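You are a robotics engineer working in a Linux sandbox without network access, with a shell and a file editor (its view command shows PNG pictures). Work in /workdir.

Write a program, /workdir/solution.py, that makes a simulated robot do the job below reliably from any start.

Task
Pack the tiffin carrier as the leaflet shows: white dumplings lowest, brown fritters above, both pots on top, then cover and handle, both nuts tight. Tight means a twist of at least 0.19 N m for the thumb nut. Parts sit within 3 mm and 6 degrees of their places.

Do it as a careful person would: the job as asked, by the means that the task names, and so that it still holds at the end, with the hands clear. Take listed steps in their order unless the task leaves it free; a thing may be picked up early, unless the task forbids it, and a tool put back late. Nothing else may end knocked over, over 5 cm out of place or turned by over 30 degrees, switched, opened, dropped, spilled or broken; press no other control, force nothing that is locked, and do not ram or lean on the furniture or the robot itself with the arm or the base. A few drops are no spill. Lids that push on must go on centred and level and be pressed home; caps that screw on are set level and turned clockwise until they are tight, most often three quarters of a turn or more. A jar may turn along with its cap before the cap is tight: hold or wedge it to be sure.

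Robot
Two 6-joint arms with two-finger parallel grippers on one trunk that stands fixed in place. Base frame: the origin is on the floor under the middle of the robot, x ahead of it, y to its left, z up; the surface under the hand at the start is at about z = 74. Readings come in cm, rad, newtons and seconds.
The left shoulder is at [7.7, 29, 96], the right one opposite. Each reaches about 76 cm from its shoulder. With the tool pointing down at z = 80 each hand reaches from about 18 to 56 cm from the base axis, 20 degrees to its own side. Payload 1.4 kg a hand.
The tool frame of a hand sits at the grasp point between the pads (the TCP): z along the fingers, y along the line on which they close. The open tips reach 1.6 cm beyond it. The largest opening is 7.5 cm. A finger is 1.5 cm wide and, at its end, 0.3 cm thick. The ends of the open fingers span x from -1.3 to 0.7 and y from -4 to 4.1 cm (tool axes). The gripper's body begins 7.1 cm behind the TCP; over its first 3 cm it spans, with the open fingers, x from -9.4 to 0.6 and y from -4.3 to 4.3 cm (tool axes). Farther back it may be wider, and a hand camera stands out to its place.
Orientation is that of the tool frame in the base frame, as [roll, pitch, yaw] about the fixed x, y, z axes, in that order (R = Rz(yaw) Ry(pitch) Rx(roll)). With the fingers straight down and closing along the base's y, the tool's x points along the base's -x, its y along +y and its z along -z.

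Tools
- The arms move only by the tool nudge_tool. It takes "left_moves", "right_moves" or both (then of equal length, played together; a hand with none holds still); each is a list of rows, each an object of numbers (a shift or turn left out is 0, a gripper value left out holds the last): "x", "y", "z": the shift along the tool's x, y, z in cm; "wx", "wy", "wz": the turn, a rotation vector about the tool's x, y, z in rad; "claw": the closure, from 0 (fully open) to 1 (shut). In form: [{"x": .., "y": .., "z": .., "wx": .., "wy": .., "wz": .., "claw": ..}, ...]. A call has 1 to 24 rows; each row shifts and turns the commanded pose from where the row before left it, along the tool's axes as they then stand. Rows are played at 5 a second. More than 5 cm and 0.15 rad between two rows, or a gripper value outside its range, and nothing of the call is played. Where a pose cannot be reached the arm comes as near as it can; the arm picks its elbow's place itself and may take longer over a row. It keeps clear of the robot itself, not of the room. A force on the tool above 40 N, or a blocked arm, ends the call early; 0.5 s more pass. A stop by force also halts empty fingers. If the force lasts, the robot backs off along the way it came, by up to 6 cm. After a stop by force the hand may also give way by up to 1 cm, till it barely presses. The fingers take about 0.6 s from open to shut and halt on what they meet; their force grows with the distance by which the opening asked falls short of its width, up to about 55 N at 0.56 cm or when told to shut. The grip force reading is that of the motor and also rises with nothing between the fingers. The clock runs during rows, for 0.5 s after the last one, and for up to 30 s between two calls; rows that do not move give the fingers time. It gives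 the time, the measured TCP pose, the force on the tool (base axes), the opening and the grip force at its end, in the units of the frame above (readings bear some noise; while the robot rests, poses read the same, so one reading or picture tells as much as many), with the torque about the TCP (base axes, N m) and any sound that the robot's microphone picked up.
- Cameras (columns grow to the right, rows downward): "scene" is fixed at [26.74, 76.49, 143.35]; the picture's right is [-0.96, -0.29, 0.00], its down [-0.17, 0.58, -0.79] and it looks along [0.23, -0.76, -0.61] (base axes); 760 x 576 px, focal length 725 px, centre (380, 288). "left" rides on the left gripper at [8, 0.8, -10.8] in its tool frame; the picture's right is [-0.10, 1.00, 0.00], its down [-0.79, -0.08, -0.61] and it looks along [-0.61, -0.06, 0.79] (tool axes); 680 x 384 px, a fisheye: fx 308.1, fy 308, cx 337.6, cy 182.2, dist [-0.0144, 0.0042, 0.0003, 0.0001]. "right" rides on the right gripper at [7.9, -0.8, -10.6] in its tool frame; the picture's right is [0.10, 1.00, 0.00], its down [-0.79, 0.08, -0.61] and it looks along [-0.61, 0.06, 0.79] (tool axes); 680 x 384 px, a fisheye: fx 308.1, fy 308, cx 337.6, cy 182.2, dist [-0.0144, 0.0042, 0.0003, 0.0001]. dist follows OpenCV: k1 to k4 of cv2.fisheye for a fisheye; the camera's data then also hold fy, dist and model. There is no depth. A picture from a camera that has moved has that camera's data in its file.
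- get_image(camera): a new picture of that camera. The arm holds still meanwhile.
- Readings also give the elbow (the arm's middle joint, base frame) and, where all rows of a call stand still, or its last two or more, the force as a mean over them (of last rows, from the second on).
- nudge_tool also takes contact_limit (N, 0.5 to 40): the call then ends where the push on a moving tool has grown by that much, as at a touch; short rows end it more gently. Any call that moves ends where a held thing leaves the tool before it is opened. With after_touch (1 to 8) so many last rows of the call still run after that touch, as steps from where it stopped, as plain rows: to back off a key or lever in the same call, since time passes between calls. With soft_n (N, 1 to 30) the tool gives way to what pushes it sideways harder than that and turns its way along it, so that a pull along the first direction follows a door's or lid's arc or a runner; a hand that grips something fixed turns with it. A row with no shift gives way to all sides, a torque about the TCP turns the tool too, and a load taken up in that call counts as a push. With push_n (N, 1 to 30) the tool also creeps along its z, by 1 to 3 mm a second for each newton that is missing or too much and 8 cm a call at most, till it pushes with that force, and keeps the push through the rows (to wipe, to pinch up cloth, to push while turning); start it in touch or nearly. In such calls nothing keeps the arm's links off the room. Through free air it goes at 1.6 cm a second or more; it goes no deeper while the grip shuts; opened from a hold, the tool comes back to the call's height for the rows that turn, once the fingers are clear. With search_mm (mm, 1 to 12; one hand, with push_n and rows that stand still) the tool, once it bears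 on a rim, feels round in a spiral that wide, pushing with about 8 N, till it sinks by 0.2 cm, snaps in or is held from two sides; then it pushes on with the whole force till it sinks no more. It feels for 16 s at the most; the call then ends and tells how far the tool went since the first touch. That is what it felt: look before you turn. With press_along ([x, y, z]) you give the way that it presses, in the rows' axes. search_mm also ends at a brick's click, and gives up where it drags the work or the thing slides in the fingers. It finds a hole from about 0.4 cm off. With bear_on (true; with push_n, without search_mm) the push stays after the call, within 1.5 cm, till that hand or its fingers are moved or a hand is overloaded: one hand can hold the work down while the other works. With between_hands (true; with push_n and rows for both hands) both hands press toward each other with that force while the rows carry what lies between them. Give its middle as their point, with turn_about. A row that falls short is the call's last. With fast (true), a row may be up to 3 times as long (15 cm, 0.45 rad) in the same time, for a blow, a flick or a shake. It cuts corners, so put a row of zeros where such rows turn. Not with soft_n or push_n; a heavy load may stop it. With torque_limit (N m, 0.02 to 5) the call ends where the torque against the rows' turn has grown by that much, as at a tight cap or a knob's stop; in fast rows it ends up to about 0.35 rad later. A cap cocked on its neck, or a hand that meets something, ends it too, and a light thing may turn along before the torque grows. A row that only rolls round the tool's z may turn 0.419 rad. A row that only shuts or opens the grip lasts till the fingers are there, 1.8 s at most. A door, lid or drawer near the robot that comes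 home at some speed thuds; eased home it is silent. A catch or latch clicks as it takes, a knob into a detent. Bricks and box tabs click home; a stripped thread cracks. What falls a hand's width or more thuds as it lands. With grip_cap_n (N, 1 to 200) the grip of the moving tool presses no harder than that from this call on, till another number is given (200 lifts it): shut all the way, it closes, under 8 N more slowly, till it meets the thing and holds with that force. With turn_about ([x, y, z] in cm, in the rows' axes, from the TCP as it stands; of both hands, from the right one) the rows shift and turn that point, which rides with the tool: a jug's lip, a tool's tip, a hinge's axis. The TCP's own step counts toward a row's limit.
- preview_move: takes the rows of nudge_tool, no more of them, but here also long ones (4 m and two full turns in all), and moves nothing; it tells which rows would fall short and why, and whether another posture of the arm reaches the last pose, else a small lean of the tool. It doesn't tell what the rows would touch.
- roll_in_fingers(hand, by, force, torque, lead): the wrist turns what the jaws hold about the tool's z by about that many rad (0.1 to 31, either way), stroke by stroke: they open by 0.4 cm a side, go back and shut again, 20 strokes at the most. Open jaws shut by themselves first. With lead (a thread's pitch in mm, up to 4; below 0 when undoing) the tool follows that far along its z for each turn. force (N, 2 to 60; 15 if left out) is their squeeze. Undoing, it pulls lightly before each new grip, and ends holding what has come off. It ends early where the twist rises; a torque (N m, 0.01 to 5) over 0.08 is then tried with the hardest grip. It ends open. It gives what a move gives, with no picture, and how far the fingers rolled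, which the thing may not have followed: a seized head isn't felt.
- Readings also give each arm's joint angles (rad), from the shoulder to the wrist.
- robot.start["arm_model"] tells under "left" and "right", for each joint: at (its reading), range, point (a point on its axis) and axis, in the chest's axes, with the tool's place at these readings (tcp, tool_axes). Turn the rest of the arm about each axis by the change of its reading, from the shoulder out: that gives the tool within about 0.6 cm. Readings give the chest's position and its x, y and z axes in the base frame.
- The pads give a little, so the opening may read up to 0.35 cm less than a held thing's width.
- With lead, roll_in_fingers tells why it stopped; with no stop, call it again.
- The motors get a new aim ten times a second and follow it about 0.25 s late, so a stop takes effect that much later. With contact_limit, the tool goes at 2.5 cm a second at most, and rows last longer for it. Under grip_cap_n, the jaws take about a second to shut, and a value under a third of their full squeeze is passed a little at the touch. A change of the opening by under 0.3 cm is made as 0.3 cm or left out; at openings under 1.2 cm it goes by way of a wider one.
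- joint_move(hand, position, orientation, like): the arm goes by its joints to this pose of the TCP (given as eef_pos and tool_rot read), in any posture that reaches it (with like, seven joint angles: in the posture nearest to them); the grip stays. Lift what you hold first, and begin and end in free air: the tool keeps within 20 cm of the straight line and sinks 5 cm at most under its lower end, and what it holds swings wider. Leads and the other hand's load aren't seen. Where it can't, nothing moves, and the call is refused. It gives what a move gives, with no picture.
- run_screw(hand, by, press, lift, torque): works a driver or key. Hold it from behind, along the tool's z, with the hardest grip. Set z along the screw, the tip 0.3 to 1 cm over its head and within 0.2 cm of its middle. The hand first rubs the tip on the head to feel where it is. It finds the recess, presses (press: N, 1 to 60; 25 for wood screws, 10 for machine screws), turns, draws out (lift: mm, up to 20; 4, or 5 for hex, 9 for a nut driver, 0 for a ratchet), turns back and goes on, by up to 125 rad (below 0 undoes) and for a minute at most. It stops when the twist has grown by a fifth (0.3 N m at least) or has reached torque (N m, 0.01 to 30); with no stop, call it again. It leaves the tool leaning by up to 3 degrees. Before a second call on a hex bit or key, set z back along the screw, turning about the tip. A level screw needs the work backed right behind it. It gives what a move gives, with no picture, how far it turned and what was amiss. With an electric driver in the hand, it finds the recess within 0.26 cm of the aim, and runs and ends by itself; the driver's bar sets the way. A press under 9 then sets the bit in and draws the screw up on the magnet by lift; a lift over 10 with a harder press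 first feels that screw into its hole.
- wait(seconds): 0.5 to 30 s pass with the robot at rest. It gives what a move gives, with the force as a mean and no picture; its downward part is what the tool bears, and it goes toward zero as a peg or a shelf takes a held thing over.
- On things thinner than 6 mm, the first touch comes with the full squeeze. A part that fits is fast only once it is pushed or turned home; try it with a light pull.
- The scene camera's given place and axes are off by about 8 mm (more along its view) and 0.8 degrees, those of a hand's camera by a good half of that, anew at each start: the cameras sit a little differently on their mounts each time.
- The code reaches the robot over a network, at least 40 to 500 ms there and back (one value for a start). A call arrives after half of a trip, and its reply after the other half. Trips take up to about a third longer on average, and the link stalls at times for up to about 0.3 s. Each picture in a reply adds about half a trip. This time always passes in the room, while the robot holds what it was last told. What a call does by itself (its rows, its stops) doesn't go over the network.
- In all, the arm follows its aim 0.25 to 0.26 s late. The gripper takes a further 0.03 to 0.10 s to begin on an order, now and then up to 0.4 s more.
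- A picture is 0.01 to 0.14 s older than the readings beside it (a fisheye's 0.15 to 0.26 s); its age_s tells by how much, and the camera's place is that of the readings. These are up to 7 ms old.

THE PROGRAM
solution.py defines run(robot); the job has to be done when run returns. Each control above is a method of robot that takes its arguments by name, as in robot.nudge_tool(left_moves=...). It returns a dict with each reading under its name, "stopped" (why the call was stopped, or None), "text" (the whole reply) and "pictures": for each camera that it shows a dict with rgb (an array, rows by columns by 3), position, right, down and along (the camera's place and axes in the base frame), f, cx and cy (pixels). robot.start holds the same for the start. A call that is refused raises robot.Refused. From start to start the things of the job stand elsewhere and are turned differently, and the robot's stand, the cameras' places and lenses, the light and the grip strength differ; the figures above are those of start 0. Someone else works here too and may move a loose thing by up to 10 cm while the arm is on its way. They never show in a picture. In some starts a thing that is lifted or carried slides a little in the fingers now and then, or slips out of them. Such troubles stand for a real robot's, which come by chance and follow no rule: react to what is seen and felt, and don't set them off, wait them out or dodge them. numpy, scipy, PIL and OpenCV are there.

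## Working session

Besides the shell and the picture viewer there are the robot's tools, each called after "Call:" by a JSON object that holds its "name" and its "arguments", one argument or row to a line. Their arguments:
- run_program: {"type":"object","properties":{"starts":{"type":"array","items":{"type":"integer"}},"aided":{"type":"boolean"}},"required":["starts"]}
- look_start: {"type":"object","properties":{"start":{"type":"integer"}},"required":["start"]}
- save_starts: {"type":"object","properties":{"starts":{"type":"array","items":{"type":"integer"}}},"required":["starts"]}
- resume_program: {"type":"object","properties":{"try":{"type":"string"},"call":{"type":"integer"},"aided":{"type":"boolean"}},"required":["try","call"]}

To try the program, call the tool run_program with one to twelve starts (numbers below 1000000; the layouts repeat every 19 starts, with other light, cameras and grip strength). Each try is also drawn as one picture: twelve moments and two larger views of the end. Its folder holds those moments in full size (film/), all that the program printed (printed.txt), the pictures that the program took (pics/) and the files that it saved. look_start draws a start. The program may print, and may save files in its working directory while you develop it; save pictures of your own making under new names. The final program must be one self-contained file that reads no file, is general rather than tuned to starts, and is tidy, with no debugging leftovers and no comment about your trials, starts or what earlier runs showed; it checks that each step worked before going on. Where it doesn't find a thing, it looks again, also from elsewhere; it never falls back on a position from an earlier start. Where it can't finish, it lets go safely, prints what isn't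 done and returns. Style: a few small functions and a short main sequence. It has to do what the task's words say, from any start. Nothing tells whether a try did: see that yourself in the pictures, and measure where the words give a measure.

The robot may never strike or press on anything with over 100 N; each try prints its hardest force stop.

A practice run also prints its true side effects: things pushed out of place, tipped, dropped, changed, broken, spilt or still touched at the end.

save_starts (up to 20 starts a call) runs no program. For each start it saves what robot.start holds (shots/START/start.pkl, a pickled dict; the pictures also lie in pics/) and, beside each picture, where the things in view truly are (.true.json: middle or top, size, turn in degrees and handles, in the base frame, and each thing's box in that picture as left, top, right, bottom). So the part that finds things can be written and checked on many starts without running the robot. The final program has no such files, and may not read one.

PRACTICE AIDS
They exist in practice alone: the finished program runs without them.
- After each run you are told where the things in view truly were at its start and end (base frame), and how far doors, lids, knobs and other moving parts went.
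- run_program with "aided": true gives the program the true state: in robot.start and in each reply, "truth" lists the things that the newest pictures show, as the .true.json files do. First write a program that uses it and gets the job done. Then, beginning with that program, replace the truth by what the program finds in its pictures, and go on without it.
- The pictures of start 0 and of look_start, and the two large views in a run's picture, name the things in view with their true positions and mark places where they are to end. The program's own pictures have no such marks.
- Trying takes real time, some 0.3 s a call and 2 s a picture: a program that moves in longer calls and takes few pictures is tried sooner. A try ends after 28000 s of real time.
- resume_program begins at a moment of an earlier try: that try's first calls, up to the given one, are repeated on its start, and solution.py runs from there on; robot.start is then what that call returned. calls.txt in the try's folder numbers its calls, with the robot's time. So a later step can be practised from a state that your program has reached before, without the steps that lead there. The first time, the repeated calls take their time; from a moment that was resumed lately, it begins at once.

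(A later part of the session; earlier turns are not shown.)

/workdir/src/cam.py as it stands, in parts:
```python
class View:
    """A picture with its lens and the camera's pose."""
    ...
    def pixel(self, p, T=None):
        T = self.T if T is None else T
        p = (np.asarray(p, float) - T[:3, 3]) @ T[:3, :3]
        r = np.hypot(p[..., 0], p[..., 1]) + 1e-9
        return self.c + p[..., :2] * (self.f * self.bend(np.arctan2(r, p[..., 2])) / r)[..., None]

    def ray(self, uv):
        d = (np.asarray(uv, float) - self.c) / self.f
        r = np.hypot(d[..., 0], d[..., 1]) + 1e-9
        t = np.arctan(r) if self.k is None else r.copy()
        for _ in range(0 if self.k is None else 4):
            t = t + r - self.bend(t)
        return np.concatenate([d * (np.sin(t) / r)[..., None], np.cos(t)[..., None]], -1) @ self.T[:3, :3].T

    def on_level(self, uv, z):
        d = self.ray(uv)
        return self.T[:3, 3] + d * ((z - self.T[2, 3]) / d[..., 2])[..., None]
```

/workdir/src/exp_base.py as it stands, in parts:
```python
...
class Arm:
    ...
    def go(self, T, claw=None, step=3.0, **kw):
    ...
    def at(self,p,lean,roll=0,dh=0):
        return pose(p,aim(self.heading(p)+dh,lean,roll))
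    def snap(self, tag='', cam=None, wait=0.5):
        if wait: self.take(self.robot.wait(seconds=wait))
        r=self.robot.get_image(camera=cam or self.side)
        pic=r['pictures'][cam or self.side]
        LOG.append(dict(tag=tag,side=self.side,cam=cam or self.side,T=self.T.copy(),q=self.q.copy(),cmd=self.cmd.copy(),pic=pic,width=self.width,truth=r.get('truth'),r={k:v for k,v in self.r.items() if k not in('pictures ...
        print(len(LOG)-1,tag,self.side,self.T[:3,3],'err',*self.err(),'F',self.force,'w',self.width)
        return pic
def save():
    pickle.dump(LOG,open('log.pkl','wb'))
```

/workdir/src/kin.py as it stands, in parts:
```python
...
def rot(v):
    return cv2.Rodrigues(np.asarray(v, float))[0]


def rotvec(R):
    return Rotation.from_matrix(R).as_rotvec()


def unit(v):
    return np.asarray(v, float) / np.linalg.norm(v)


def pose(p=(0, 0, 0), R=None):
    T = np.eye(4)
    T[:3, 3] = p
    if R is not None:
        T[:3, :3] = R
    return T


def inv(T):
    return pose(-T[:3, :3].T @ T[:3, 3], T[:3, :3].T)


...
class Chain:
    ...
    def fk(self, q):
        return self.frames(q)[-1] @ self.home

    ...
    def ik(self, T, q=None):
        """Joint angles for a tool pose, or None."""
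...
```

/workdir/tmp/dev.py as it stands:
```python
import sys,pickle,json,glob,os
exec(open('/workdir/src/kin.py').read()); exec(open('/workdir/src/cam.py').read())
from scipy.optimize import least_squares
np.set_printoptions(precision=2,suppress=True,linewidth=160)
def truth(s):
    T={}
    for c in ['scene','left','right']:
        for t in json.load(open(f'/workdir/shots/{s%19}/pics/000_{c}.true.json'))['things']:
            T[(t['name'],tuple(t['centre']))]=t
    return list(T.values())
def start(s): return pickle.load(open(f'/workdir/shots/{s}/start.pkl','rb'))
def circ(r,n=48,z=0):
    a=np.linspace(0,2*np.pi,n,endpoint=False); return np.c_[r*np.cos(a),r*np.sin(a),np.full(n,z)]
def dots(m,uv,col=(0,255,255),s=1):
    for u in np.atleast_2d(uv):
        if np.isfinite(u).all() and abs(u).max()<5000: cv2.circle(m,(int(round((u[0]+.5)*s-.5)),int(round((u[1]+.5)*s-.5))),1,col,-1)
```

View /workdir/tmp/sheet.png

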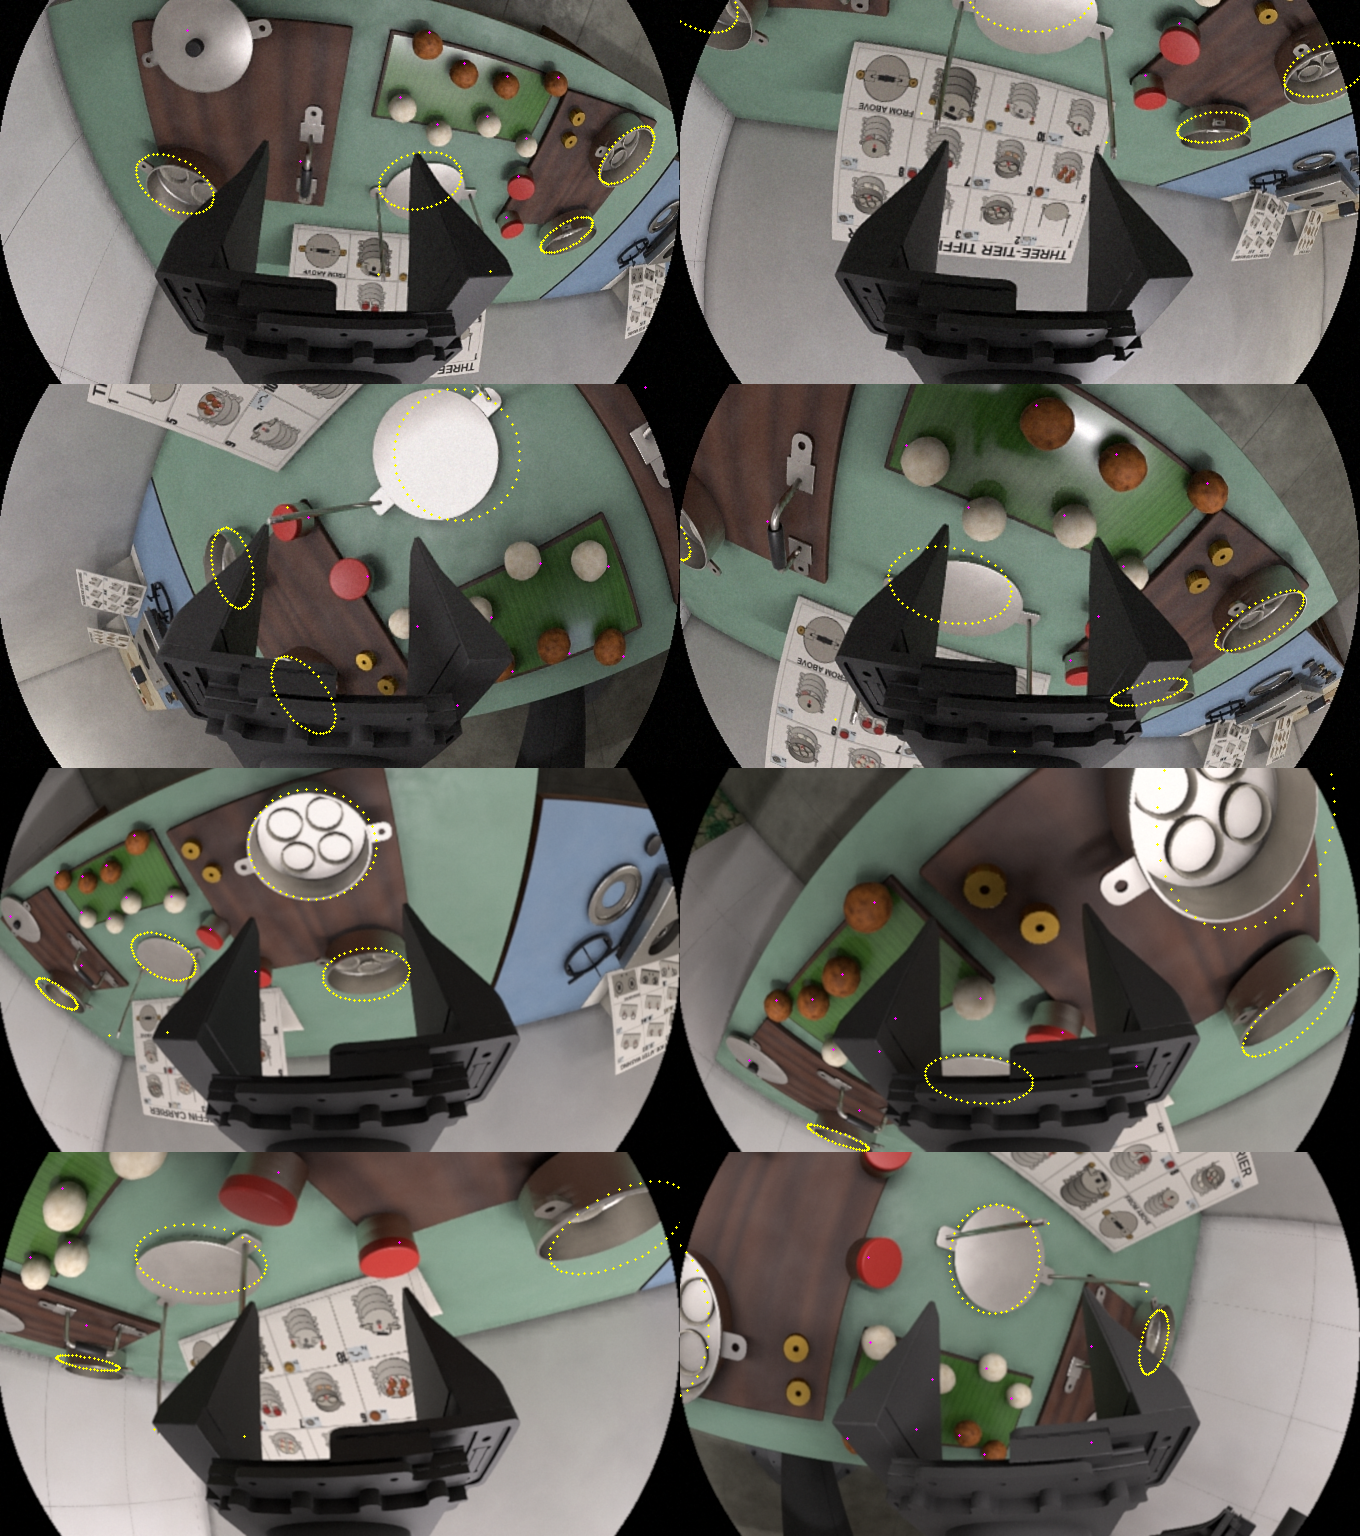

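```bash
cd /workdir; cat > src/e2.py <<'E'
def run(robot):
    L,R=Arm(robot,'left'),Arm(robot,'right')
    rng=np.random.default_rng(1)
    def view_ok(A,T):
        cam=T@pose([8,0,-10.8]); 
        q=A.chain.ik(T)
        if q is None or q[2]<0.3 or cam[2,3]<95 or T[2,3]<95: return False
        if np.min(np.minimum(q-A.chain.limits[:,0],A.chain.limits[:,1]-q))<0.05: return False
        n=0
        for p in ([46,-9,76],[65,-10,75],[82,-10,84]):
            d=inv(cam)@np.r_[p,1]
            a=np.degrees(np.arctan2(-d[0],d[2])); b=np.degrees(np.arctan2(d[1],np.hypot(d[0],d[2])))
            n+= (5<a<45 and abs(b)<50)
        return n>=2
    for A,B,sg in ((R,L,-1),(L,R,1)):
        B.go(B.at([25,-sg*50,100],0))
        n=0
        while n<36:
            p=[rng.uniform(30,60),sg*rng.uniform(-8,35),rng.uniform(95,104)]
            T=A.at(p,rng.uniform(0,60),rng.uniform(-110,110) if n%2 else rng.uniform(-20,20),rng.uniform(-35,35))
            if not view_ok(A,T): continue
            A.go(T); A.snap(); n+=1
        T=A.at([48,sg*12-5,99],28)
        q=A.chain.ik(T)
        for j in range(6):
            for s in (1,-1):
                q2=q.copy(); q2[j]+=s*0.08
                A.go(A.chain.fk(q2)); A.go(T); A.snap('j%d%+d'%(j,s))
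    save()
E
cat src/kin.py src/exp_base.py src/e2.py > solution.py
```

```text
(no output)
```

Call:
{"name": "run_program", "arguments": {
  "starts": [0,3]
}}

```text
start 0: the program ran to its end; ended at 381 s after 314 calls; force stops 0; side effects: none; picture: runs/004_start0/film.png
truly, at the start (base frame, cm): tiffin carrier middle [65.3, -10.2, 82.5], turned -83.0 degrees; four-well tier middle [70.2, 28.3, 77.4], turned -128.0 degrees; rice dumpling middle [50.7, 2.0, 76.4], turned 171.0 degrees; rice dumpling middle [48.7, -6.4, 76.4], turned -90.0 degrees; rice dumpling middle [51.7, -13.1, 76.4], turned 3.0 degrees; rice dumpling middle [48.7, -19.2, 76.4], turned -90.0 degrees; four-well tier middle [46.2, 24.5, 77.5], turned -86.0 degrees; unniyappam fritter middle [39.7, 1.5, 76.4], turned 55.0 degrees; unniyappam fritter middle [42.3, -6.4, 76.4], turned -90.0 degrees; unniyappam fritter middle [42.3, -12.8, 76.4], turned -90.0 degrees; unniyappam fritter middle [39.7, -18.2, 76.4], turned 85.0 degrees; two-well tier middle [67.1, -50.5, 77.5], turned -131.0 degrees; chutney pot middle [68.8, 9.4, 77.0], turned -74.0 degrees; chutney pot middle [58.3, 5.4, 76.5], turned -28.0 degrees; carrier cover middle [42.8, -45.3, 76.4], turned 105.0 degrees; carrying handle middle [60.1, -30.3, 78.0], turned 0.0 degrees
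truly, at the end (base frame, cm): tiffin carrier middle [65.3, -10.2, 82.5], turned -83.0 degrees; four-well tier middle [70.2, 28.3, 77.4], turned -128.0 degrees; rice dumpling middle [50.7, 2.0, 76.4], turned 171.0 degrees; rice dumpling middle [48.7, -6.4, 76.4], turned -90.0 degrees; rice dumpling middle [51.7, -13.1, 76.4], turned 3.0 degrees; rice dumpling middle [48.7, -19.2, 76.4], turned -90.0 degrees; four-well tier middle [46.2, 24.5, 77.5], turned -86.0 degrees; unniyappam fritter middle [39.7, 1.5, 76.4], turned 55.0 degrees; unniyappam fritter middle [42.3, -6.4, 76.4], turned -90.0 degrees; unniyappam fritter middle [42.3, -12.8, 76.4], turned -90.0 degrees; unniyappam fritter middle [39.7, -18.2, 76.4], turned 85.0 degrees; two-well tier middle [67.1, -50.5, 77.5], turned -131.0 degrees; chutney pot middle [68.8, 9.4, 77.0], turned -74.0 degrees; chutney pot middle [58.3, 5.4, 76.5], turned -28.0 degrees; carrier cover middle [42.8, -45.3, 76.4], turned 105.0 degrees; carrying handle middle [60.1, -30.3, 78.0], turned 0.0 degrees
] F [-0.6  0.3  1. ] w 7.49
71  left [ 53.11  -3.29 103.75] err [-0.01  0.02  0.24] [-0.14 -0.05 -0.23] F [ 1.5 -0.2  0.1] w 7.49
72  left [33.41 23.6  98.1 ] err [ 0.18 -0.01  0.03] [0.41 0.02 0.16] F [ 0.8 -0.9  1.8] w 7.49
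73  left [ 30.16  13.95 101.5 ] err [-0.01 -0.05 -0.04] [-0.13  0.74  0.27] F [ 1.7 -1.4  0.3] w 7.49
74  left [ 31.3   -3.29 100.01] err [0.05 0.06 0.34] [-0.16 -0.28  0.06] F [-1.6  2.2 -0.4] w 7.49
75  left [55.72 29.11 98.03] err [ 0.08  0.04 -0.31] [0.35 0.41 0.27] F [ 1.1 -0.1  0.2] w 7.49
76  left [44.35 21.57 98.03] err [ 0.21 -0.01 -0.02] [ 0.24  0.47 -0.07] F [2.2 0.7 0.5] w 7.49
77  left [31.09 25.   97.39] err [-0.08 -0.03  0.23] [-0.1   0.06 -0.08] F [-0.4  1.2 -1.1] w 7.49
78  left [ 39.23  12.44 100.88] err [0.24 0.29 0.23] [-0.02  0.13  0.52] F [-0.7  1.3  0.4] w 7.49
79  left [46.97 21.23 98.1 ] err [0.17 0.02 0.23] [0.14 0.02 0.18] F [0.6 0.5 1.3] w 7.49
80  left [30.6  19.52 97.16] err [0.27 0.03 0.08] [-0.    0.11  0.02] F [2.3 0.7 0.1] w 7.49
81  left [41.52 29.77 98.08] err [-0.1  -0.11  0.07] [-0.36 -0.15  0.03] F [-1.8 -1.6 -0.9] w 7.49
82  left [43.69 17.97 96.09] err [0.05 0.13 0.21] [-0.4  -0.3  -0.05] F [-2.   1.3 -2.2] w 7.49
83  left [ 40.94  14.36 101.9 ] err [-0.01  0.13 -0.07] [0.08 0.42 0.61] F [ 2.2 -0.6  0.2] w 7.49
84 j0+1 left [47.95  6.9  99.13] err [-0.05 -0.1   0.13] [ 0.03 -0.1  -0.21] F [0.8 0.4 0.7] w 7.49
85 j0-1 left [48.05  6.99 99.17] err [ 0.05 -0.01  0.17] [-0.07 -0.18  0.1 ] F [0.  0.4 0.5] w 7.49
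86 j1+1 left [48.03  7.02 98.78] err [ 0.03  0.02 -0.22] [0.25 0.3  0.13] F [ 2.1 -1.3  0.2] w 7.49
87 j1-1 left [48.13  7.05 99.26] err [0.13 0.05 0.26] [ 0.1  -0.2   0.25] F [-2.5  1.6 -1. ] w 7.49
88 j2+1 left [47.97  7.06 98.89] err [-0.03  0.06 -0.11] [0.1  0.25 0.08] F [-0.9  0.8 -1.2] w 7.49
89 j2-1 left [48.21  6.99 99.28] err [ 0.21 -0.01  0.28] [-0.08 -0.31  0.13] F [0.3 0.1 0.5] w 7.49
90 j3+1 left [48.    7.02 98.88] err [ 0.    0.02 -0.12] [0.2  0.2  0.13] F [-1.5  1.3 -0.2] w 7.49
91 j3-1 left [48.04  7.06 98.9 ] err [ 0.04  0.06 -0.1 ] [0.18 0.27 0.17] F [ 0.  -0.6  0.1] w 7.49
92 j4+1 left [48.07  7.17 98.93] err [ 0.07  0.17 -0.07] [0.35 0.05 0.07] F [-0.5  0.3 -0.3] w 7.49
93 j4-1 left [47.97  6.87 99.18] err [-0.03 -0.13  0.18] [-0.21  0.1  -0.2 ] F [ 1.  -1.   1.5] w 7.49
94 j5+1 left [48.04  6.99 99.09] err [ 0.04 -0.01  0.09] [0.07 0.07 0.22] F [ 0.8 -0.3  0.2] w 7.49
95 j5-1 left [48.04  6.98 99.06] err [ 0.04 -0.02  0.06] [ 0.29 -0.05 -0.22] F [ 0.7 -0.1  0.4] w 7.49

start 3: the program ran to its end; ended at 365 s after 314 calls; force stops 0; side effects: none; picture: runs/004_start3/film.png
truly, at the start (base frame, cm): tiffin carrier middle [51.1, -13.9, 82.5], turned -92.0 degrees; four-well tier middle [53.1, 23.3, 77.5], turned -50.0 degrees; rice dumpling middle [31.9, 1.3, 75.7], turned 169.0 degrees; rice dumpling middle [31.8, -11.1, 76.4], turned -104.0 degrees; rice dumpling middle [33.7, -17.7, 76.4], turned -90.0 degrees; rice dumpling middle [32.1, -26.4, 76.4], turned 148.0 degrees; four-well tier middle [28.0, 27.8, 77.5], turned -147.0 degrees; unniyappam fritter middle [26.0, -3.1, 76.4], turned -63.0 degrees; unniyappam fritter middle [24.3, -11.1, 76.4], turned -54.0 degrees; unniyappam fritter middle [25.2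, -20.4, 76.4], turned -144.0 degrees; unniyappam fritter middle [24.8, -30.5, 75.6], turned -20.0 degrees; two-well tier middle [47.3, -51.5, 77.5], turned -92.0 degrees; chutney pot middle [35.0, 12.2, 77.0], turned -73.0 degrees; chutney pot middle [38.9, 4.1, 77.0], turned 168.0 degrees; carrier cover middle [31.0, -50.9, 76.4], turned -92.0 degrees; carrying handle middle [44.7, -36.2, 78.0], turned -2.0 degrees
truly, at the end (base frame, cm): tiffin carrier middle [51.1, -13.9, 82.5], turned -92.0 degrees; four-well tier middle [53.1, 23.3, 77.5], turned -50.0 degrees; rice dumpling middle [31.9, 1.3, 75.7], turned 169.0 degrees; rice dumpling middle [31.8, -11.1, 76.4], turned -104.0 degrees; rice dumpling middle [33.7, -17.7, 76.4], turned -90.0 degrees; rice dumpling middle [32.1, -26.4, 76.4], turned 148.0 degrees; four-well tier middle [28.0, 27.8, 77.5], turned -147.0 degrees; unniyappam fritter middle [26.0, -3.1, 76.4], turned -63.0 degrees; unniyappam fritter middle [24.3, -11.1, 76.4], turned -54.0 degrees; unniyappam fritter middle [25.2, -20.4, 76.4], turned -144.0 degrees; unniyappam fritter middle [24.8, -30.5, 75.6], turned -20.0 degrees; two-well tier middle [47.3, -51.5, 77.5], turned -92.0 degrees; chutney pot middle [35.0, 12.2, 77.0], turned -73.0 degrees; chutney pot middle [38.9, 4.1, 77.0], turned 168.0 degrees; carrier cover middle [31.0, -50.9, 76.4], turned -92.0 degrees; carrying handle middle [44.7, -36.2, 78.0], turned -2.0 degrees
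0.4 -0.4  0. ] w 7.49
71  left [ 53.14  -3.4  103.82] err [ 0.02 -0.09  0.31] [-0.28 -0.26 -0.22] F [-1.3  2.3 -0.8] w 7.49
72  left [33.54 23.64 98.03] err [ 0.31  0.03 -0.04] [ 0.19 -0.2   0.19] F [ 2.2 -1.8  1.1] w 7.49
73  left [ 30.13  13.93 101.56] err [-0.04 -0.07  0.02] [-0.14  0.4   0.32] F [0.5 0.  0.3] w 7.49
74  left [31.36 -3.38 99.78] err [ 0.11 -0.03  0.11] [ 0.01 -0.69  0.09] F [-1.1  1.6 -1.4] w 7.49
75  left [55.54 28.96 98.09] err [-0.1  -0.11 -0.25] [0.29 0.42 0.37] F [1.4 0.2 0. ] w 7.49
76  left [44.23 21.69 97.94] err [ 0.09  0.11 -0.11] [0.   0.22 0.14] F [2.1 0.9 1.1] w 7.49
77  left [31.19 25.06 97.05] err [ 0.02  0.03 -0.11] [ 0.03 -0.22 -0.06] F [-1.3  0.5 -0.6] w 7.49
78  left [ 38.94  12.33 100.74] err [-0.05  0.18  0.09] [0.41 0.37 0.67] F [ 0.2  1.  -0.2] w 7.49
79  left [46.87 21.14 98.11] err [ 0.07 -0.07  0.24] [ 0.13 -0.04  0.34] F [ 0.4 -0.4  0.6] w 7.49
80  left [30.57 19.38 97.34] err [ 0.24 -0.11  0.26] [-0.13 -0.39 -0.06] F [0.6 0.8 0.6] w 7.49
81  left [41.4  29.68 98.04] err [-0.22 -0.2   0.03] [-0.29 -0.34 -0.04] F [-1.6 -1.2 -1.3] w 7.49
82  left [43.64 17.83 96.08] err [ 0.   -0.01  0.2 ] [-0.32 -0.27  0.24] F [-0.8  1.3 -0.8] w 7.49
83  left [ 41.03  14.38 102.02] err [0.08 0.15 0.05] [0.31 0.12 0.46] F [1.8 0.5 1.1] w 7.49
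84 j0+1 left [48.    7.07 99.16] err [0.   0.07 0.16] [ 0.03 -0.1   0.24] F [ 1.2 -0.1  1.2] w 7.49
85 j0-1 left [48.12  7.1  99.34] err [0.12 0.1  0.34] [-0.02 -0.2   0.47] F [ 1.3  0.5 -0.2] w 7.49
86 j1+1 left [48.14  7.07 98.66] err [ 0.14  0.07 -0.34] [0.23 0.25 0.35] F [ 0.8 -0.2 -0.1] w 7.49
87 j1-1 left [48.1   7.03 99.43] err [0.1  0.03 0.43] [-0.13 -0.41  0.36] F [1.8 0.6 1.1] w 7.49
88 j2+1 left [48.01  7.07 98.85] err [ 0.01  0.07 -0.15] [0.2  0.2  0.35] F [-2.   1.2 -0.5] w 7.49
89 j2-1 left [48.17  7.09 99.22] err [0.17 0.09 0.22] [-0.13 -0.28  0.38] F [ 1.5 -0.6  1.3] w 7.49
90 j3+1 left [47.98  7.11 99.01] err [-0.02  0.11  0.01] [0.17 0.15 0.24] F [-0.9  1.  -0.5] w 7.49
91 j3-1 left [48.27  6.98 99.2 ] err [ 0.27 -0.02  0.2 ] [-0.18 -0.51  0.36] F [ 0.6 -1.   0.4] w 7.49
92 j4+1 left [48.16  7.04 99.04] err [0.16 0.04 0.04] [ 0.21 -0.2   0.58] F [ 0.5 -0.2  0.6] w 7.49
93 j4-1 left [47.99  6.94 98.95] err [-0.01 -0.06 -0.05] [-0.03 -0.01  0.19] F [-1.2  0.3 -1.1] w 7.49
94 j5+1 left [48.06  6.91 99.03] err [ 0.06 -0.09  0.03] [-0.14  0.12  0.5 ] F [-2.8  0.7 -1.1] w 7.49
95 j5-1 left [48.08  6.9  99.02] err [ 0.08 -0.1   0.02] [ 0.15 -0.1   0.12] F [ 0.2 -0.3 -0.7] w 7.49
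```

```bash
cd /workdir; ls runs/
```

```text
002_start0
003_start0
004_start0
004_start3
```

```bash
cd /workdir; cat > tmp/t3.py <<'E'
exec(open('tmp/dev.py').read())
def leaflet(s,px):
    v=View(start(s)['pictures']['scene'])
    bl,br=v.on_level(px[3],74.2),v.on_level(px[2],74.2)
    u=unit(br-bl); n=np.cross([0,0,1],u)
    def f(x):
        up=x[0]*(np.cos(x[1])*np.array([0,0,1])+np.sin(x[1])*n)
        return np.r_[v.pixel(bl+up)-px[0],v.pixel(br+up)-px[1]]
    r=least_squares(f,[25,0.3])
    print(s,bl,br,np.linalg.norm(br-bl),r.x[0],np.degrees(r.x[1]),r.fun, [t['centre'] for t in truth(s) if 'tiffin' in t['name']])
leaflet(0,np.array([(53,154),(209,46),(298,190),(188,329)],float))
leaflet(3,np.array([(813-760,713-576),(974-760,657-576),(1059-760,813-576),(939-760,912-576)],float))
leaflet(12,np.array([(171,104),(403,16),(431,160),(239,238)],float))
leaflet(6,np.array([(422,611-576),(619,707-576),(542,851-576),(373,749-576)],float))
leaflet(14,np.array([(194,717-576),(395,618-576),(430,744-576),(254,838-576)],float))
for s in range(19):
    d=start(s); print(s,[(round(d['pictures'][c]['f'],1),d['pictures'][c]['cx'],d['pictures'][c]['cy'],d['pictures'][c]['dist'][0]) for c in('left','right')],[ (inv(pose(d[c+'_eef_pos'],Rotation.from_euler('xyz',d[c+'_tool_rot']).as_matrix()))@View(d['pictures'][c]).T)[:3,[3,2]].T.ravel() for c in ('left',)])
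E
python3 tmp/t3.py
```

```text
0 [76.55  7.59 74.2 ] [ 76.21 -34.7   74.2 ] 42.28691873075704 29.860264156282998 29.521582540592078 [ 0.32 -0.03 -0.39 -0.02] [[65.3, -10.2, 82.5]]
3 [61.62 -3.64 74.2 ] [ 63.8  -45.58  74.2 ] 41.99742428032207 31.365991206655153 29.603935014421573 [ 1.36 -1.96 -1.65  2.41] [[51.1, -13.9, 82.5]]
12 [74.36  8.17 74.2 ] [ 73.89 -33.39  74.2 ] 41.56702071552406 29.691045455894898 31.47450231126794 [ 2.55 -1.38  0.7   0.01] [[65.0, -13.0, 82.5]]
6 [79.54  7.26 74.2 ] [ 76.86 -34.68  74.2 ] 42.03012031611454 29.508515228289 29.99616183955227 [-0.78 -0.16  1.65  0.79] [[65.0, -6.9, 82.5]]
14 [64.71  8.59 74.2 ] [ 69.74 -33.66  74.2 ] 42.53926252894422 29.82057464365625 31.33858263616377 [-0.9   1.01 -0.02 -0.52] [[53.2, -12.1, 82.5]]
0 [(308.1, 337.6, 182.2, np.float64(-0.0144)), (308.1, 337.6, 182.2, np.float64(-0.0144))] [array([  7.96,   0.73, -10.91,  -0.61,  -0.06,   0.79])]
1 [(308.1, 337.6, 182.2, np.float64(-0.0144)), (308.1, 337.6, 182.2, np.float64(-0.0144))] [array([  8.03,   0.82, -10.92,  -0.61,  -0.06,   0.79])]
2 [(308.1, 337.6, 182.2, np.float64(-0.0144)), (308.1, 337.6, 182.2, np.float64(-0.0144))] [array([  7.96,   0.82, -10.95,  -0.61,  -0.06,   0.79])]
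3 [(308.1, 337.6, 182.2, np.float64(-0.0144)), (308.1, 337.6, 182.2, np.float64(-0.0144))] [array([  8.04,   0.72, -10.99,  -0.61,  -0.06,   0.79])]
4 [(308.1, 337.6, 182.2, np.float64(-0.0144)), (308.1, 337.6, 182.2, np.float64(-0.0144))] [array([  7.95,   0.73, -10.96,  -0.61,  -0.06,   0.79])]
5 [(308.1, 337.6, 182.2, np.float64(-0.0144)), (308.1, 337.6, 182.2, np.float64(-0.0144))] [array([  8.  ,   0.72, -10.92,  -0.61,  -0.06,   0.79])]
6 [(308.1, 337.6, 182.2, np.float64(-0.0144)), (308.1, 337.6, 182.2, np.float64(-0.0144))] [array([  8.03,   0.83, -10.94,  -0.61,  -0.06,   0.79])]
7 [(308.1, 337.6, 182.2, np.float64(-0.0144)), (308.1, 337.6, 182.2, np.float64(-0.0144))] [array([  7.98,   0.72, -10.91,  -0.61,  -0.06,   0.79])]
8 [(308.1, 337.6, 182.2, np.float64(-0.0144)), (308.1, 337.6, 182.2, np.float64(-0.0144))] [array([  7.99,   0.84, -10.96,  -0.61,  -0.06,   0.79])]
9 [(308.1, 337.6, 182.2, np.float64(-0.0144)), (308.1, 337.6, 182.2, np.float64(-0.0144))] [array([  7.92,   0.78, -10.98,  -0.61,  -0.06,   0.79])]
10 [(308.1, 337.6, 182.2, np.float64(-0.0144)), (308.1, 337.6, 182.2, np.float64(-0.0144))] [array([  7.96,   0.81, -10.93,  -0.61,  -0.06,   0.79])]
11 [(308.1, 337.6, 182.2, np.float64(-0.0144)), (308.1, 337.6, 182.2, np.float64(-0.0144))] [array([  8.01,   0.78, -10.93,  -0.61,  -0.06,   0.79])]
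12 [(308.1, 337.6, 182.2, np.float64(-0.0144)), (308.1, 337.6, 182.2, np.float64(-0.0144))] [array([  8.07,   0.76, -10.95,  -0.61,  -0.06,   0.79])]
13 [(308.1, 337.6, 182.2, np.float64(-0.0144)), (308.1, 337.6, 182.2, np.float64(-0.0144))] [array([  7.91,   0.76, -10.93,  -0.61,  -0.06,   0.79])]
14 [(308.1, 337.6, 182.2, np.float64(-0.0144)), (308.1, 337.6, 182.2, np.float64(-0.0144))] [array([  8.01,   0.77, -10.95,  -0.61,  -0.06,   0.79])]
15 [(308.1, 337.6, 182.2, np.float64(-0.0144)), (308.1, 337.6, 182.2, np.float64(-0.0144))] [array([  7.92,   0.77, -10.93,  -0.61,  -0.06,   0.79])]
16 [(308.1, 337.6, 182.2, np.float64(-0.0144)), (308.1, 337.6, 182.2, np.float64(-0.0144))] [array([  7.96,   0.72, -10.98,  -0.61,  -0.06,   0.79])]
17 [(308.1, 337.6, 182.2, np.float64(-0.0144)), (308.1, 337.6, 182.2, np.float64(-0.0144))] [array([  7.91,   0.83, -10.94,  -0.61,  -0.06,   0.79])]
18 [(308.1, 337.6, 182.2, np.float64(-0.0144)), (308.1, 337.6, 182.2, np.float64(-0.0144))] [array([  7.99,   0.86, -10.93,  -0.61,  -0.06,   0.79])]
```

```bash
cd /workdir; cat > tmp/ba.py <<'E'
exec(open('tmp/dev.py').read())
import time
from scipy.sparse import lil_matrix
run,s=sys.argv[1],int(sys.argv[2])
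log=pickle.load(open(run+'/log.pkl','rb'))
log=[l for l in log if l['cam']!='scene']
car=[t['centre'] for t in truth(s) if 'tiffin' in t['name']][0]
planes=[(np.array([car[0]-35,-65,75.]),np.array([0,1,0.]),np.array([1,0,0.]),110,50),
        (np.array([car[0]+11,car[1]+25,74.]),np.array([0,-1,0.]),np.array([.5,0,.866]),62,32)]
views=[View(l['pic']) for l in log]
def handmask(side):
    a=np.array([cv2.cvtColor(l['pic']['rgb'],cv2.COLOR_RGB2GRAY) for l in log if l['side']==side])
    m=(np.percentile(a,75,axis=0)<95).astype(np.uint8)
    return cv2.dilate(m,np.ones((9,9)))
HM={sd:handmask(sd) for sd in('left','right')}
sift=cv2.SIFT_create(contrastThreshold=0.02)
F=[]
for l,v in zip(log,views):
    g=cv2.cvtColor(v.rgb,cv2.COLOR_RGB2GRAY); out=[]
    for k,(o,a,b,w,h) in enumerate(planes):
        sc=0.12
        X=o+np.arange(0,w,sc)[None,:,None]*a+np.arange(0,h,sc)[:,None,None]*b
        uv=v.pixel(X).astype(np.float32)
        im=cv2.remap(g,uv[...,0],uv[...,1],cv2.INTER_CUBIC)
        ok=cv2.remap(1-HM[l['side']],uv[...,0],uv[...,1],cv2.INTER_NEAREST)
        d=X-v.T[:3,3]; r=np.linalg.norm(d,axis=-1); c=np.abs(d@np.cross(a,b))/r
        ok=cv2.erode((ok*(c>0.4)*(r<62)).astype(np.uint8),np.ones((9,9)))
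        kp=sift.detect(im,ok); seen=set(); kk=[]
        for p in kp:
            if p.pt not in seen and p.size<14: seen.add(p.pt); p.angle=0; kk.append(p)
        kk,de=sift.compute(im,kk)
        if not len(kk): out.append(None); continue
        xy=np.array([p.pt for p in kk])-0.25
        P=o+xy[:,:1]*sc*a+xy[:,1:]*sc*b
        out.append((P,v.pixel(P),de))
    F.append(out)
par={}
def find(a):
    while par.setdefault(a,a)!=a: a=par[a]
    return a
bf=cv2.BFMatcher()
# greedy map building
tracks=[]
for k in range(2):
    order=sorted([i for i in range(len(F)) if F[i][k] is not None],key=lambda i:-len(F[i][k][0]))
    M=[]
    for i in order:
        P,uv,de=F[i][k]; used=np.zeros(len(P),bool)
        if M:
            MP=np.array([m['P'] for m in M]); MD=np.array([m['d'] for m in M],np.float32)
            D=np.linalg.norm(P[:,None]-MP[None],axis=-1)
            E=np.sqrt(np.maximum((de**2).sum(1)[:,None]+(MD**2).sum(1)[None]-2*de@MD.T,0)); E[D>4.5]=1e4
            j=E.argmin(1); e=E[np.arange(len(P)),j]
            E2=E.copy(); E2[np.linalg.norm(MP[j][:,None]-MP[None],axis=-1)<0.4]=1e4
            good=np.where((e<220)&(e<0.75*E2.min(1))&(E.argmin(0)[j]==np.arange(len(P))))[0]
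            if len(good)>=8:
                o,a,b=planes[k][:3]; B=np.c_[a,b]
                H,inl=cv2.findHomography(P[good]@B,MP[j[good]]@B,cv2.RANSAC,0.25 if k else 0.6)
                if H is not None and inl.sum()>=8:
                    for g in good[inl.ravel()>0]: M[j[g]]['obs'].append((i,uv[g])); used[g]=True
                    Q=cv2.perspectiveTransform((P@B)[None],H)[0]; P=P+(Q-P@B)@B.T
                else: continue
            else: continue
        if len(M)<2500:
            for g in np.where(~used)[0]: M.append(dict(P=P[g],d=de[g],obs=[(i,uv[g])],k=k))
    tracks+=[m for m in M if len(m['obs'])>=6]
print('tracks',len(tracks),sum(t['k'] for t in tracks))
# balls
balls=[t for t in truth(s) if t['size'][0]==3.5]
cnt=np.zeros((len(log),2),int)
for t in tracks:
    for i,_ in t['obs']: cnt[i,t['k']]+=1
print(cnt.T)
pickle.dump(tracks,open(run+'/tracks.pkl','wb'))
E
time python3 tmp/ba.py runs/004_start0 0
```

```text
tracks 1075 973
[[ 37   5   1  12   9  23  26   9  20   9  36  10   5  13  11   8  21   9   6  19   2  24  14  19   0   6  15  13  10  38   4  10   4   8  45  10  31  33  30
   32  30  39  32  29  27  26  32  33   0   0   0   6   0   0   0   0   0   0   0   7   0   6   0   0   0   3   0   0   0   0   0   0   0   0   2   0   0   0
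    0   0   0   0   0   0   0   0   0   0   0   0   0   0   0   0   0   0]
 [149   0 261  21   0 211 278 341   0 207 186   0   0 151  97 124 162 152  26 474 337 321 370 517  63  25 257 240   0 358   0   7  62  52 279 481 351 323 346
  329 348 342 347 351 346 348 351 345   8  94   0 227 269  72  63  61   0   0  18 191  31  11   0 161  33   0   0 143   0   0 110 179   0   0   0  75  58   0
   44  86   0   0  58  10 121 114 119 114 110 124 119 111 117 112 110 119]]
real	0m23.880s
user	0m31.624s
sys	0m3.030s
```

```bash
cd /workdir; cat > tmp/ba2.py <<'E'
exec(open('tmp/dev.py').read())
run,s=sys.argv[1],int(sys.argv[2])
log=pickle.load(open(run+'/log.pkl','rb')); log=[l for l in log if l['cam']!='scene']
tracks=pickle.load(open(run+'/tracks.pkl','rb'))
views=[View(l['pic']) for l in log]
N=len(log)
obs=[(i,j,uv) for j,t in enumerate(tracks) for i,uv in t['obs']]
P=[t['P'] for t in tracks]; prior=[1/3.]*len(P)
for t in truth(s):
    if t['size'][0]!=3.5: continue
    j=len(P); P.append(np.array(t['centre'])); prior.append(1/0.04)
    for i,v in enumerate(views):
        h=cv2.cvtColor(cv2.GaussianBlur(v.rgb,(0,0),0.7),cv2.COLOR_RGB2HSV).astype(int); c=v.rgb.astype(int)
        if 'frit' in t['name']: k=(h[...,0]<20)&(h[...,1]>140)&(h[...,2]>35)
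        else: k=(c[...,0]>=c[...,1]-1)&(h[...,1]<70)&(h[...,2]>75)
        k=cv2.morphologyEx(k.astype(np.uint8),cv2.MORPH_OPEN,np.ones((5,5)))
        n,lab,st,cen=cv2.connectedComponentsWithStats(k)
        d=P[j]-v.T[:3,3]; r=np.linalg.norm(d); best=None
        for b in range(1,n):
            if st[b,4]<80 or st[b,4]>4000 or v.ray(cen[b])@d/r<np.cos(0.075): continue
            cn=max(cv2.findContours((lab==b).astype(np.uint8),0,1)[0],key=len)[:,0]
            rays=v.ray(cn); x=np.linalg.lstsq(rays,np.ones(len(rays)),rcond=None)[0]; a=np.arccos(np.clip(rays@unit(x),-1,1))
            if a.std()*308<0.55 and 0.85<a.mean()*r/1.72<1.1: obs.append((i,j,v.pixel(v.T[:3,3]+x)))
P=np.array(P); P0=P.copy(); prior=np.array(prior)
I=np.array([o[0] for o in obs]); J=np.array([o[1] for o in obs]); UV=np.array([o[2] for o in obs])
print('ball obs',(prior[J]>1).sum())
T0=np.array([v.T for v in views]); T=T0.copy(); v=views[0]
def proj(pc): return v.pixel(pc,np.eye(4))
def skew(p):
    z=np.zeros(len(p)); return np.stack([z,-p[:,2],p[:,1],p[:,2],z,-p[:,0],-p[:,1],p[:,0],z],1).reshape(-1,3,3)
for it in range(25):
    R=T[I,:3,:3]; pc=np.einsum('nji,nj->ni',R,P[J]-T[I,:3,3]); u=proj(pc); e=UV-u
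    D=np.stack([(proj(pc+1e-4*np.eye(3)[k])-u)/1e-4 for k in range(3)],-1)
    Jp=D@R.transpose(0,2,1); Jc=np.concatenate([-D,D@skew(pc)],-1)
    sg=max(0.4,8*0.7**it); w=1/0.4**2/(1+(e**2).sum(1)/(2*sg)**2)*np.where(prior[J]>1,2,1)
    A=np.zeros((N,6,6)); a=np.zeros((N,6)); C=np.zeros((len(P),3,3)); c=np.zeros((len(P),3)); B=np.zeros((N,6,len(P),3))
    np.add.at(A,I,w[:,None,None]*Jc.transpose(0,2,1)@Jc); np.add.at(a,I,w[:,None]*np.einsum('nij,ni->nj',Jc,e))
    np.add.at(C,J,w[:,None,None]*Jp.transpose(0,2,1)@Jp); np.add.at(c,J,w[:,None]*np.einsum('nij,ni->nj',Jp,e))
    B[I,:,J,:]=w[:,None,None]*Jc.transpose(0,2,1)@Jp
    pr=np.array([1/3.]*3+[1/0.1]*3)**2
    for i in range(N):
        d=inv(T[i])@T0[i]; A[i]+=np.diag(pr); a[i]+=pr*np.r_[d[:3,3],rotvec(d[:3,:3])]
    pw=np.where(prior>1,prior,0.02)**2
    C+=pw[:,None,None]*np.eye(3); c+=pw[:,None]*(P0-P)
    Ci=np.linalg.inv(C); B=B.reshape(N*6,-1,3); BC=np.einsum('apk,pkl->apl',B,Ci).reshape(N*6,-1); B=B.reshape(N*6,-1)
    from scipy.linalg import block_diag
    S=block_diag(*A)-BC@B.T; dx=np.linalg.solve(S,a.ravel()-BC@c.ravel())
    P+=np.einsum('pkl,pl->pk',Ci,c-(B.T@dx).reshape(-1,3))
    for i,d in enumerate(dx.reshape(N,6)): T[i]=T[i]@pose(d[:3],rot(d[3:]))
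print('median err',np.median(np.linalg.norm(e,axis=1)),np.median(np.linalg.norm(e[prior[J]>1],axis=1)),(P-P0)[prior>1])
cov=np.linalg.inv(S); sd=np.sqrt(np.diag(cov)).reshape(N,6)
for i in range(N):
    if log[i]['tag'] or i<12: print(i,log[i]['tag'],log[i]['q'],'dpos',(T[i]@inv(T0[i])@log[i]['T'])[:3,3]-log[i]['T'][:3,3],'drot',np.degrees(rotvec(T[i,:3,:3]@T0[i,:3,:3].T)),'sd',sd[i,:3].max().round(2))
pickle.dump((T,A,sd,P),open(run+'/ba.pkl','wb'))
E
time python3 tmp/ba2.py runs/004_start0 0;  python3 tmp/ba.py runs/004_start3 3 >/dev/null; python3 tmp/ba2.py runs/004_start3 3 | grep -v '^.. j[0-5]'
```

```text
ball obs 184
median err 0.23511060586081384 0.16306132796644063 [[ 0.06 -0.03  0.  ]
 [ 0.03  0.05  0.04]
 [-0.1  -0.03 -0.01]
 [ 0.05  0.05  0.02]
 [-0.02 -0.05 -0.03]
 [-0.04  0.06  0.  ]
 [-0.    0.06  0.01]
 [ 0.04 -0.09 -0.03]]
0  [ 0.17  0.01  1.86  0.81  1.65 -0.1 ] dpos [-0.84 -0.5   0.15] drot [-0.28  3.03 -1.27] sd 0.13
1  [ 0.09 -0.63  2.38  0.62  1.3  -1.45] dpos [ 0.18 -1.48 -0.87] drot [ 1.07  3.87 -0.52] sd 1.16
2  [0.89 0.34 1.46 0.61 1.77 0.45] dpos [-0.29 -1.92 -0.57] drot [-2.11  2.44 -1.41] sd 0.25
3  [ 0.58 -0.55  2.46  0.25  1.8  -1.19] dpos [ 0.04 -1.32 -0.56] drot [-0.63  3.23 -0.53] sd 0.22
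4  [ 0.39 -0.45  2.3   0.54  1.64  0.17] dpos [-1.63 -0.97 -0.95] drot [-0.72  1.79 -1.3 ] sd 0.53
5  [ 0.07  0.39  1.21  1.15  1.64 -0.02] dpos [-0.86 -0.23 -0.07] drot [-0.11  2.73 -1.26] sd 0.15
6  [0.41 0.53 1.26 0.89 1.81 0.25] dpos [-0.88 -0.72 -0.21] drot [-1.12  2.51 -1.62] sd 0.1
7  [ 0.21  0.5   1.14  1.22  1.42 -0.89] dpos [-0.36 -1.13  0.26] drot [-0.49  3.23 -1.41] sd 0.12
8  [-0.15 -0.05  1.73  1.09  1.62  0.22] dpos [-0.7   0.32  0.28] drot [ 0.54  3.17 -1.29] sd 0.24
9  [ 0.37 -0.03  2.12  0.55  1.67  1.99] dpos [-0.19 -0.05 -0.04] drot [-1.17  3.74 -1.67] sd 0.12
10  [ 0.17  0.05  1.92  0.71  1.59 -0.05] dpos [-0.83 -0.58  0.03] drot [-0.35  2.98 -1.28] sd 0.12
11  [0.67 0.21 1.55 0.98 1.48 0.88] dpos [-0.41 -1.41  0.07] drot [-2.29  2.27 -1.63] sd 0.36
36 j0+1 [ 0.3   0.37  1.39  0.91  1.57 -0.01] dpos [-0.89 -0.72 -0.14] drot [-0.79  3.   -1.44] sd 0.1
37 j0-1 [ 0.29  0.37  1.38  0.91  1.57 -0.  ] dpos [-0.83 -0.96 -0.13] drot [-0.78  3.02 -1.66] sd 0.1
38 j1+1 [ 0.29  0.37  1.38  0.91  1.57 -0.  ] dpos [-0.8  -1.06 -0.13] drot [-0.71  3.09 -1.53] sd 0.1
39 j1-1 [0.3  0.36 1.38 0.91 1.57 0.  ] dpos [-0.87 -0.88 -0.13] drot [-0.82  2.97 -1.63] sd 0.11
40 j2+1 [ 0.3   0.36  1.38  0.91  1.57 -0.  ] dpos [-0.81 -0.99 -0.1 ] drot [-0.73  3.04 -1.5 ] sd 0.11
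41 j2-1 [ 0.3   0.36  1.37  0.92  1.57 -0.  ] dpos [-0.86 -0.81 -0.09] drot [-0.81  3.02 -1.52] sd 0.1
42 j3+1 [ 0.3   0.36  1.38  0.92  1.57 -0.  ] dpos [-0.8  -0.95 -0.1 ] drot [-0.76  3.03 -1.61] sd 0.1
43 j3-1 [ 0.3   0.36  1.39  0.9   1.57 -0.  ] dpos [-0.84 -0.92 -0.15] drot [-0.76  3.01 -1.55] sd 0.11
44 j4+1 [ 0.3   0.36  1.38  0.91  1.57 -0.  ] dpos [-0.82 -0.93 -0.08] drot [-0.77  3.08 -1.49] sd 0.11
45 j4-1 [0.3  0.36 1.39 0.91 1.57 0.  ] dpos [-0.85 -0.87 -0.19] drot [-0.72  2.97 -1.42] sd 0.11
46 j5+1 [0.3  0.36 1.39 0.91 1.57 0.  ] dpos [-0.83 -0.89 -0.13] drot [-0.74  3.02 -1.51] sd 0.1
47 j5-1 [ 0.3   0.36  1.39  0.91  1.57 -0.  ] dpos [-0.85 -0.96 -0.12] drot [-0.75  3.02 -1.41] sd 0.1
84 j0+1 [ 0.5   0.54  1.13  0.98  1.57 -0.  ] dpos [-0.22  0.65  0.2 ] drot [ 1.69  0.28 -1.66] sd 0.17
85 j0-1 [0.5  0.54 1.13 0.99 1.57 0.  ] dpos [-0.08  0.85  0.21] drot [ 1.62  0.35 -1.58] sd 0.17
86 j1+1 [0.5  0.55 1.12 0.99 1.57 0.  ] dpos [-0.09  0.81  0.18] drot [ 1.59  0.34 -1.56] sd 0.2
87 j1-1 [0.5  0.54 1.11 1.   1.57 0.  ] dpos [-0.14  0.77  0.24] drot [ 1.59  0.31 -1.74] sd 0.17
88 j2+1 [0.5  0.54 1.13 0.99 1.57 0.  ] dpos [-0.04  0.83  0.29] drot [ 1.62  0.47 -1.8 ] sd 0.18
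89 j2-1 [0.5  0.54 1.11 0.99 1.57 0.  ] dpos [-0.08  0.81  0.25] drot [ 1.58  0.41 -1.77] sd 0.17
90 j3+1 [0.5  0.54 1.12 0.99 1.57 0.  ] dpos [-0.1   0.8   0.23] drot [ 1.62  0.39 -1.67] sd 0.18
91 j3-1 [0.5  0.54 1.12 0.99 1.57 0.  ] dpos [-0.17  0.7   0.2 ] drot [ 1.68  0.31 -1.63] sd 0.18
92 j4+1 [ 0.5   0.54  1.13  0.99  1.58 -0.  ] dpos [-0.14  0.76  0.24] drot [ 1.65  0.35 -1.68] sd 0.17
93 j4-1 [0.5  0.54 1.11 0.99 1.57 0.  ] dpos [-0.15  0.73  0.21] drot [ 1.66  0.31 -1.57] sd 0.17
94 j5+1 [0.5  0.54 1.12 0.99 1.57 0.  ] dpos [-0.19  0.64  0.25] drot [ 1.73  0.34 -1.57] sd 0.17
95 j5-1 [ 0.5   0.54  1.12  0.99  1.57 -0.01] dpos [-0.13  0.74  0.24] drot [ 1.67  0.36 -1.6 ] sd 0.17
ball obs 40
median err 0.24642115481298238 0.17501027967730431 [[ 0.    0.    0.  ]
 [ 0.    0.    0.  ]
 [ 0.    0.    0.  ]
 [ 0.    0.    0.  ]
 [-0.01  0.03  0.01]
 [ 0.01 -0.01  0.  ]
 [ 0.02 -0.02 -0.03]
 [-0.01  0.01  0.02]]
0  [ 0.17  0.01  1.86  0.81  1.64 -0.1 ] dpos [-0.04 -0.27 -1.22] drot [-0.84  2.38 -1.91] sd 0.2
1  [ 0.09 -0.63  2.38  0.61  1.3  -1.45] dpos [ 0.19 -0.17 -2.14] drot [ 0.47  3.18 -1.76] sd 0.19
2  [0.89 0.35 1.43 0.63 1.77 0.45] dpos [ 0.7  -0.99 -1.73] drot [-3.35  1.18 -2.19] sd 0.19
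3  [ 0.57 -0.56  2.46  0.25  1.8  -1.2 ] dpos [ 0.72 -0.62 -2.03] drot [-1.14  2.28 -1.29] sd 0.2
4  [ 0.39 -0.45  2.3   0.53  1.64  0.17] dpos [ 0.36 -0.57 -1.77] drot [-1.25  2.22 -1.98] sd 0.17
5  [ 0.08  0.39  1.21  1.16  1.64 -0.02] dpos [-0.16 -0.12 -0.95] drot [-0.65  2.46 -1.92] sd 0.26
6  [0.41 0.54 1.25 0.89 1.8  0.25] dpos [ 0.18 -0.87 -1.03] drot [-1.87  1.89 -2.05] sd 0.22
7  [ 0.21  0.5   1.14  1.23  1.42 -0.9 ] dpos [-0.42 -0.31 -1.  ] drot [-1.33  2.71 -1.93] sd 0.22
8  [-0.15 -0.04  1.72  1.1   1.62  0.23] dpos [-0.09  0.13 -1.19] drot [ 0.16  2.53 -1.94] sd 0.22
9  [ 0.37 -0.03  2.11  0.55  1.67  1.98] dpos [ 0.52 -0.99 -1.62] drot [-1.83  2.87 -2.2 ] sd 0.16
10  [ 0.17  0.05  1.91  0.72  1.59 -0.04] dpos [-0.02 -0.35 -1.26] drot [-0.87  2.32 -1.94] sd 0.19
11  [0.66 0.2  1.57 0.97 1.48 0.88] dpos [ 0.4  -1.01 -1.48] drot [-3.68  1.58 -2.4 ] sd 0.21
real	0m3.830s
user	0m6.177s
sys	0m0.409s
```

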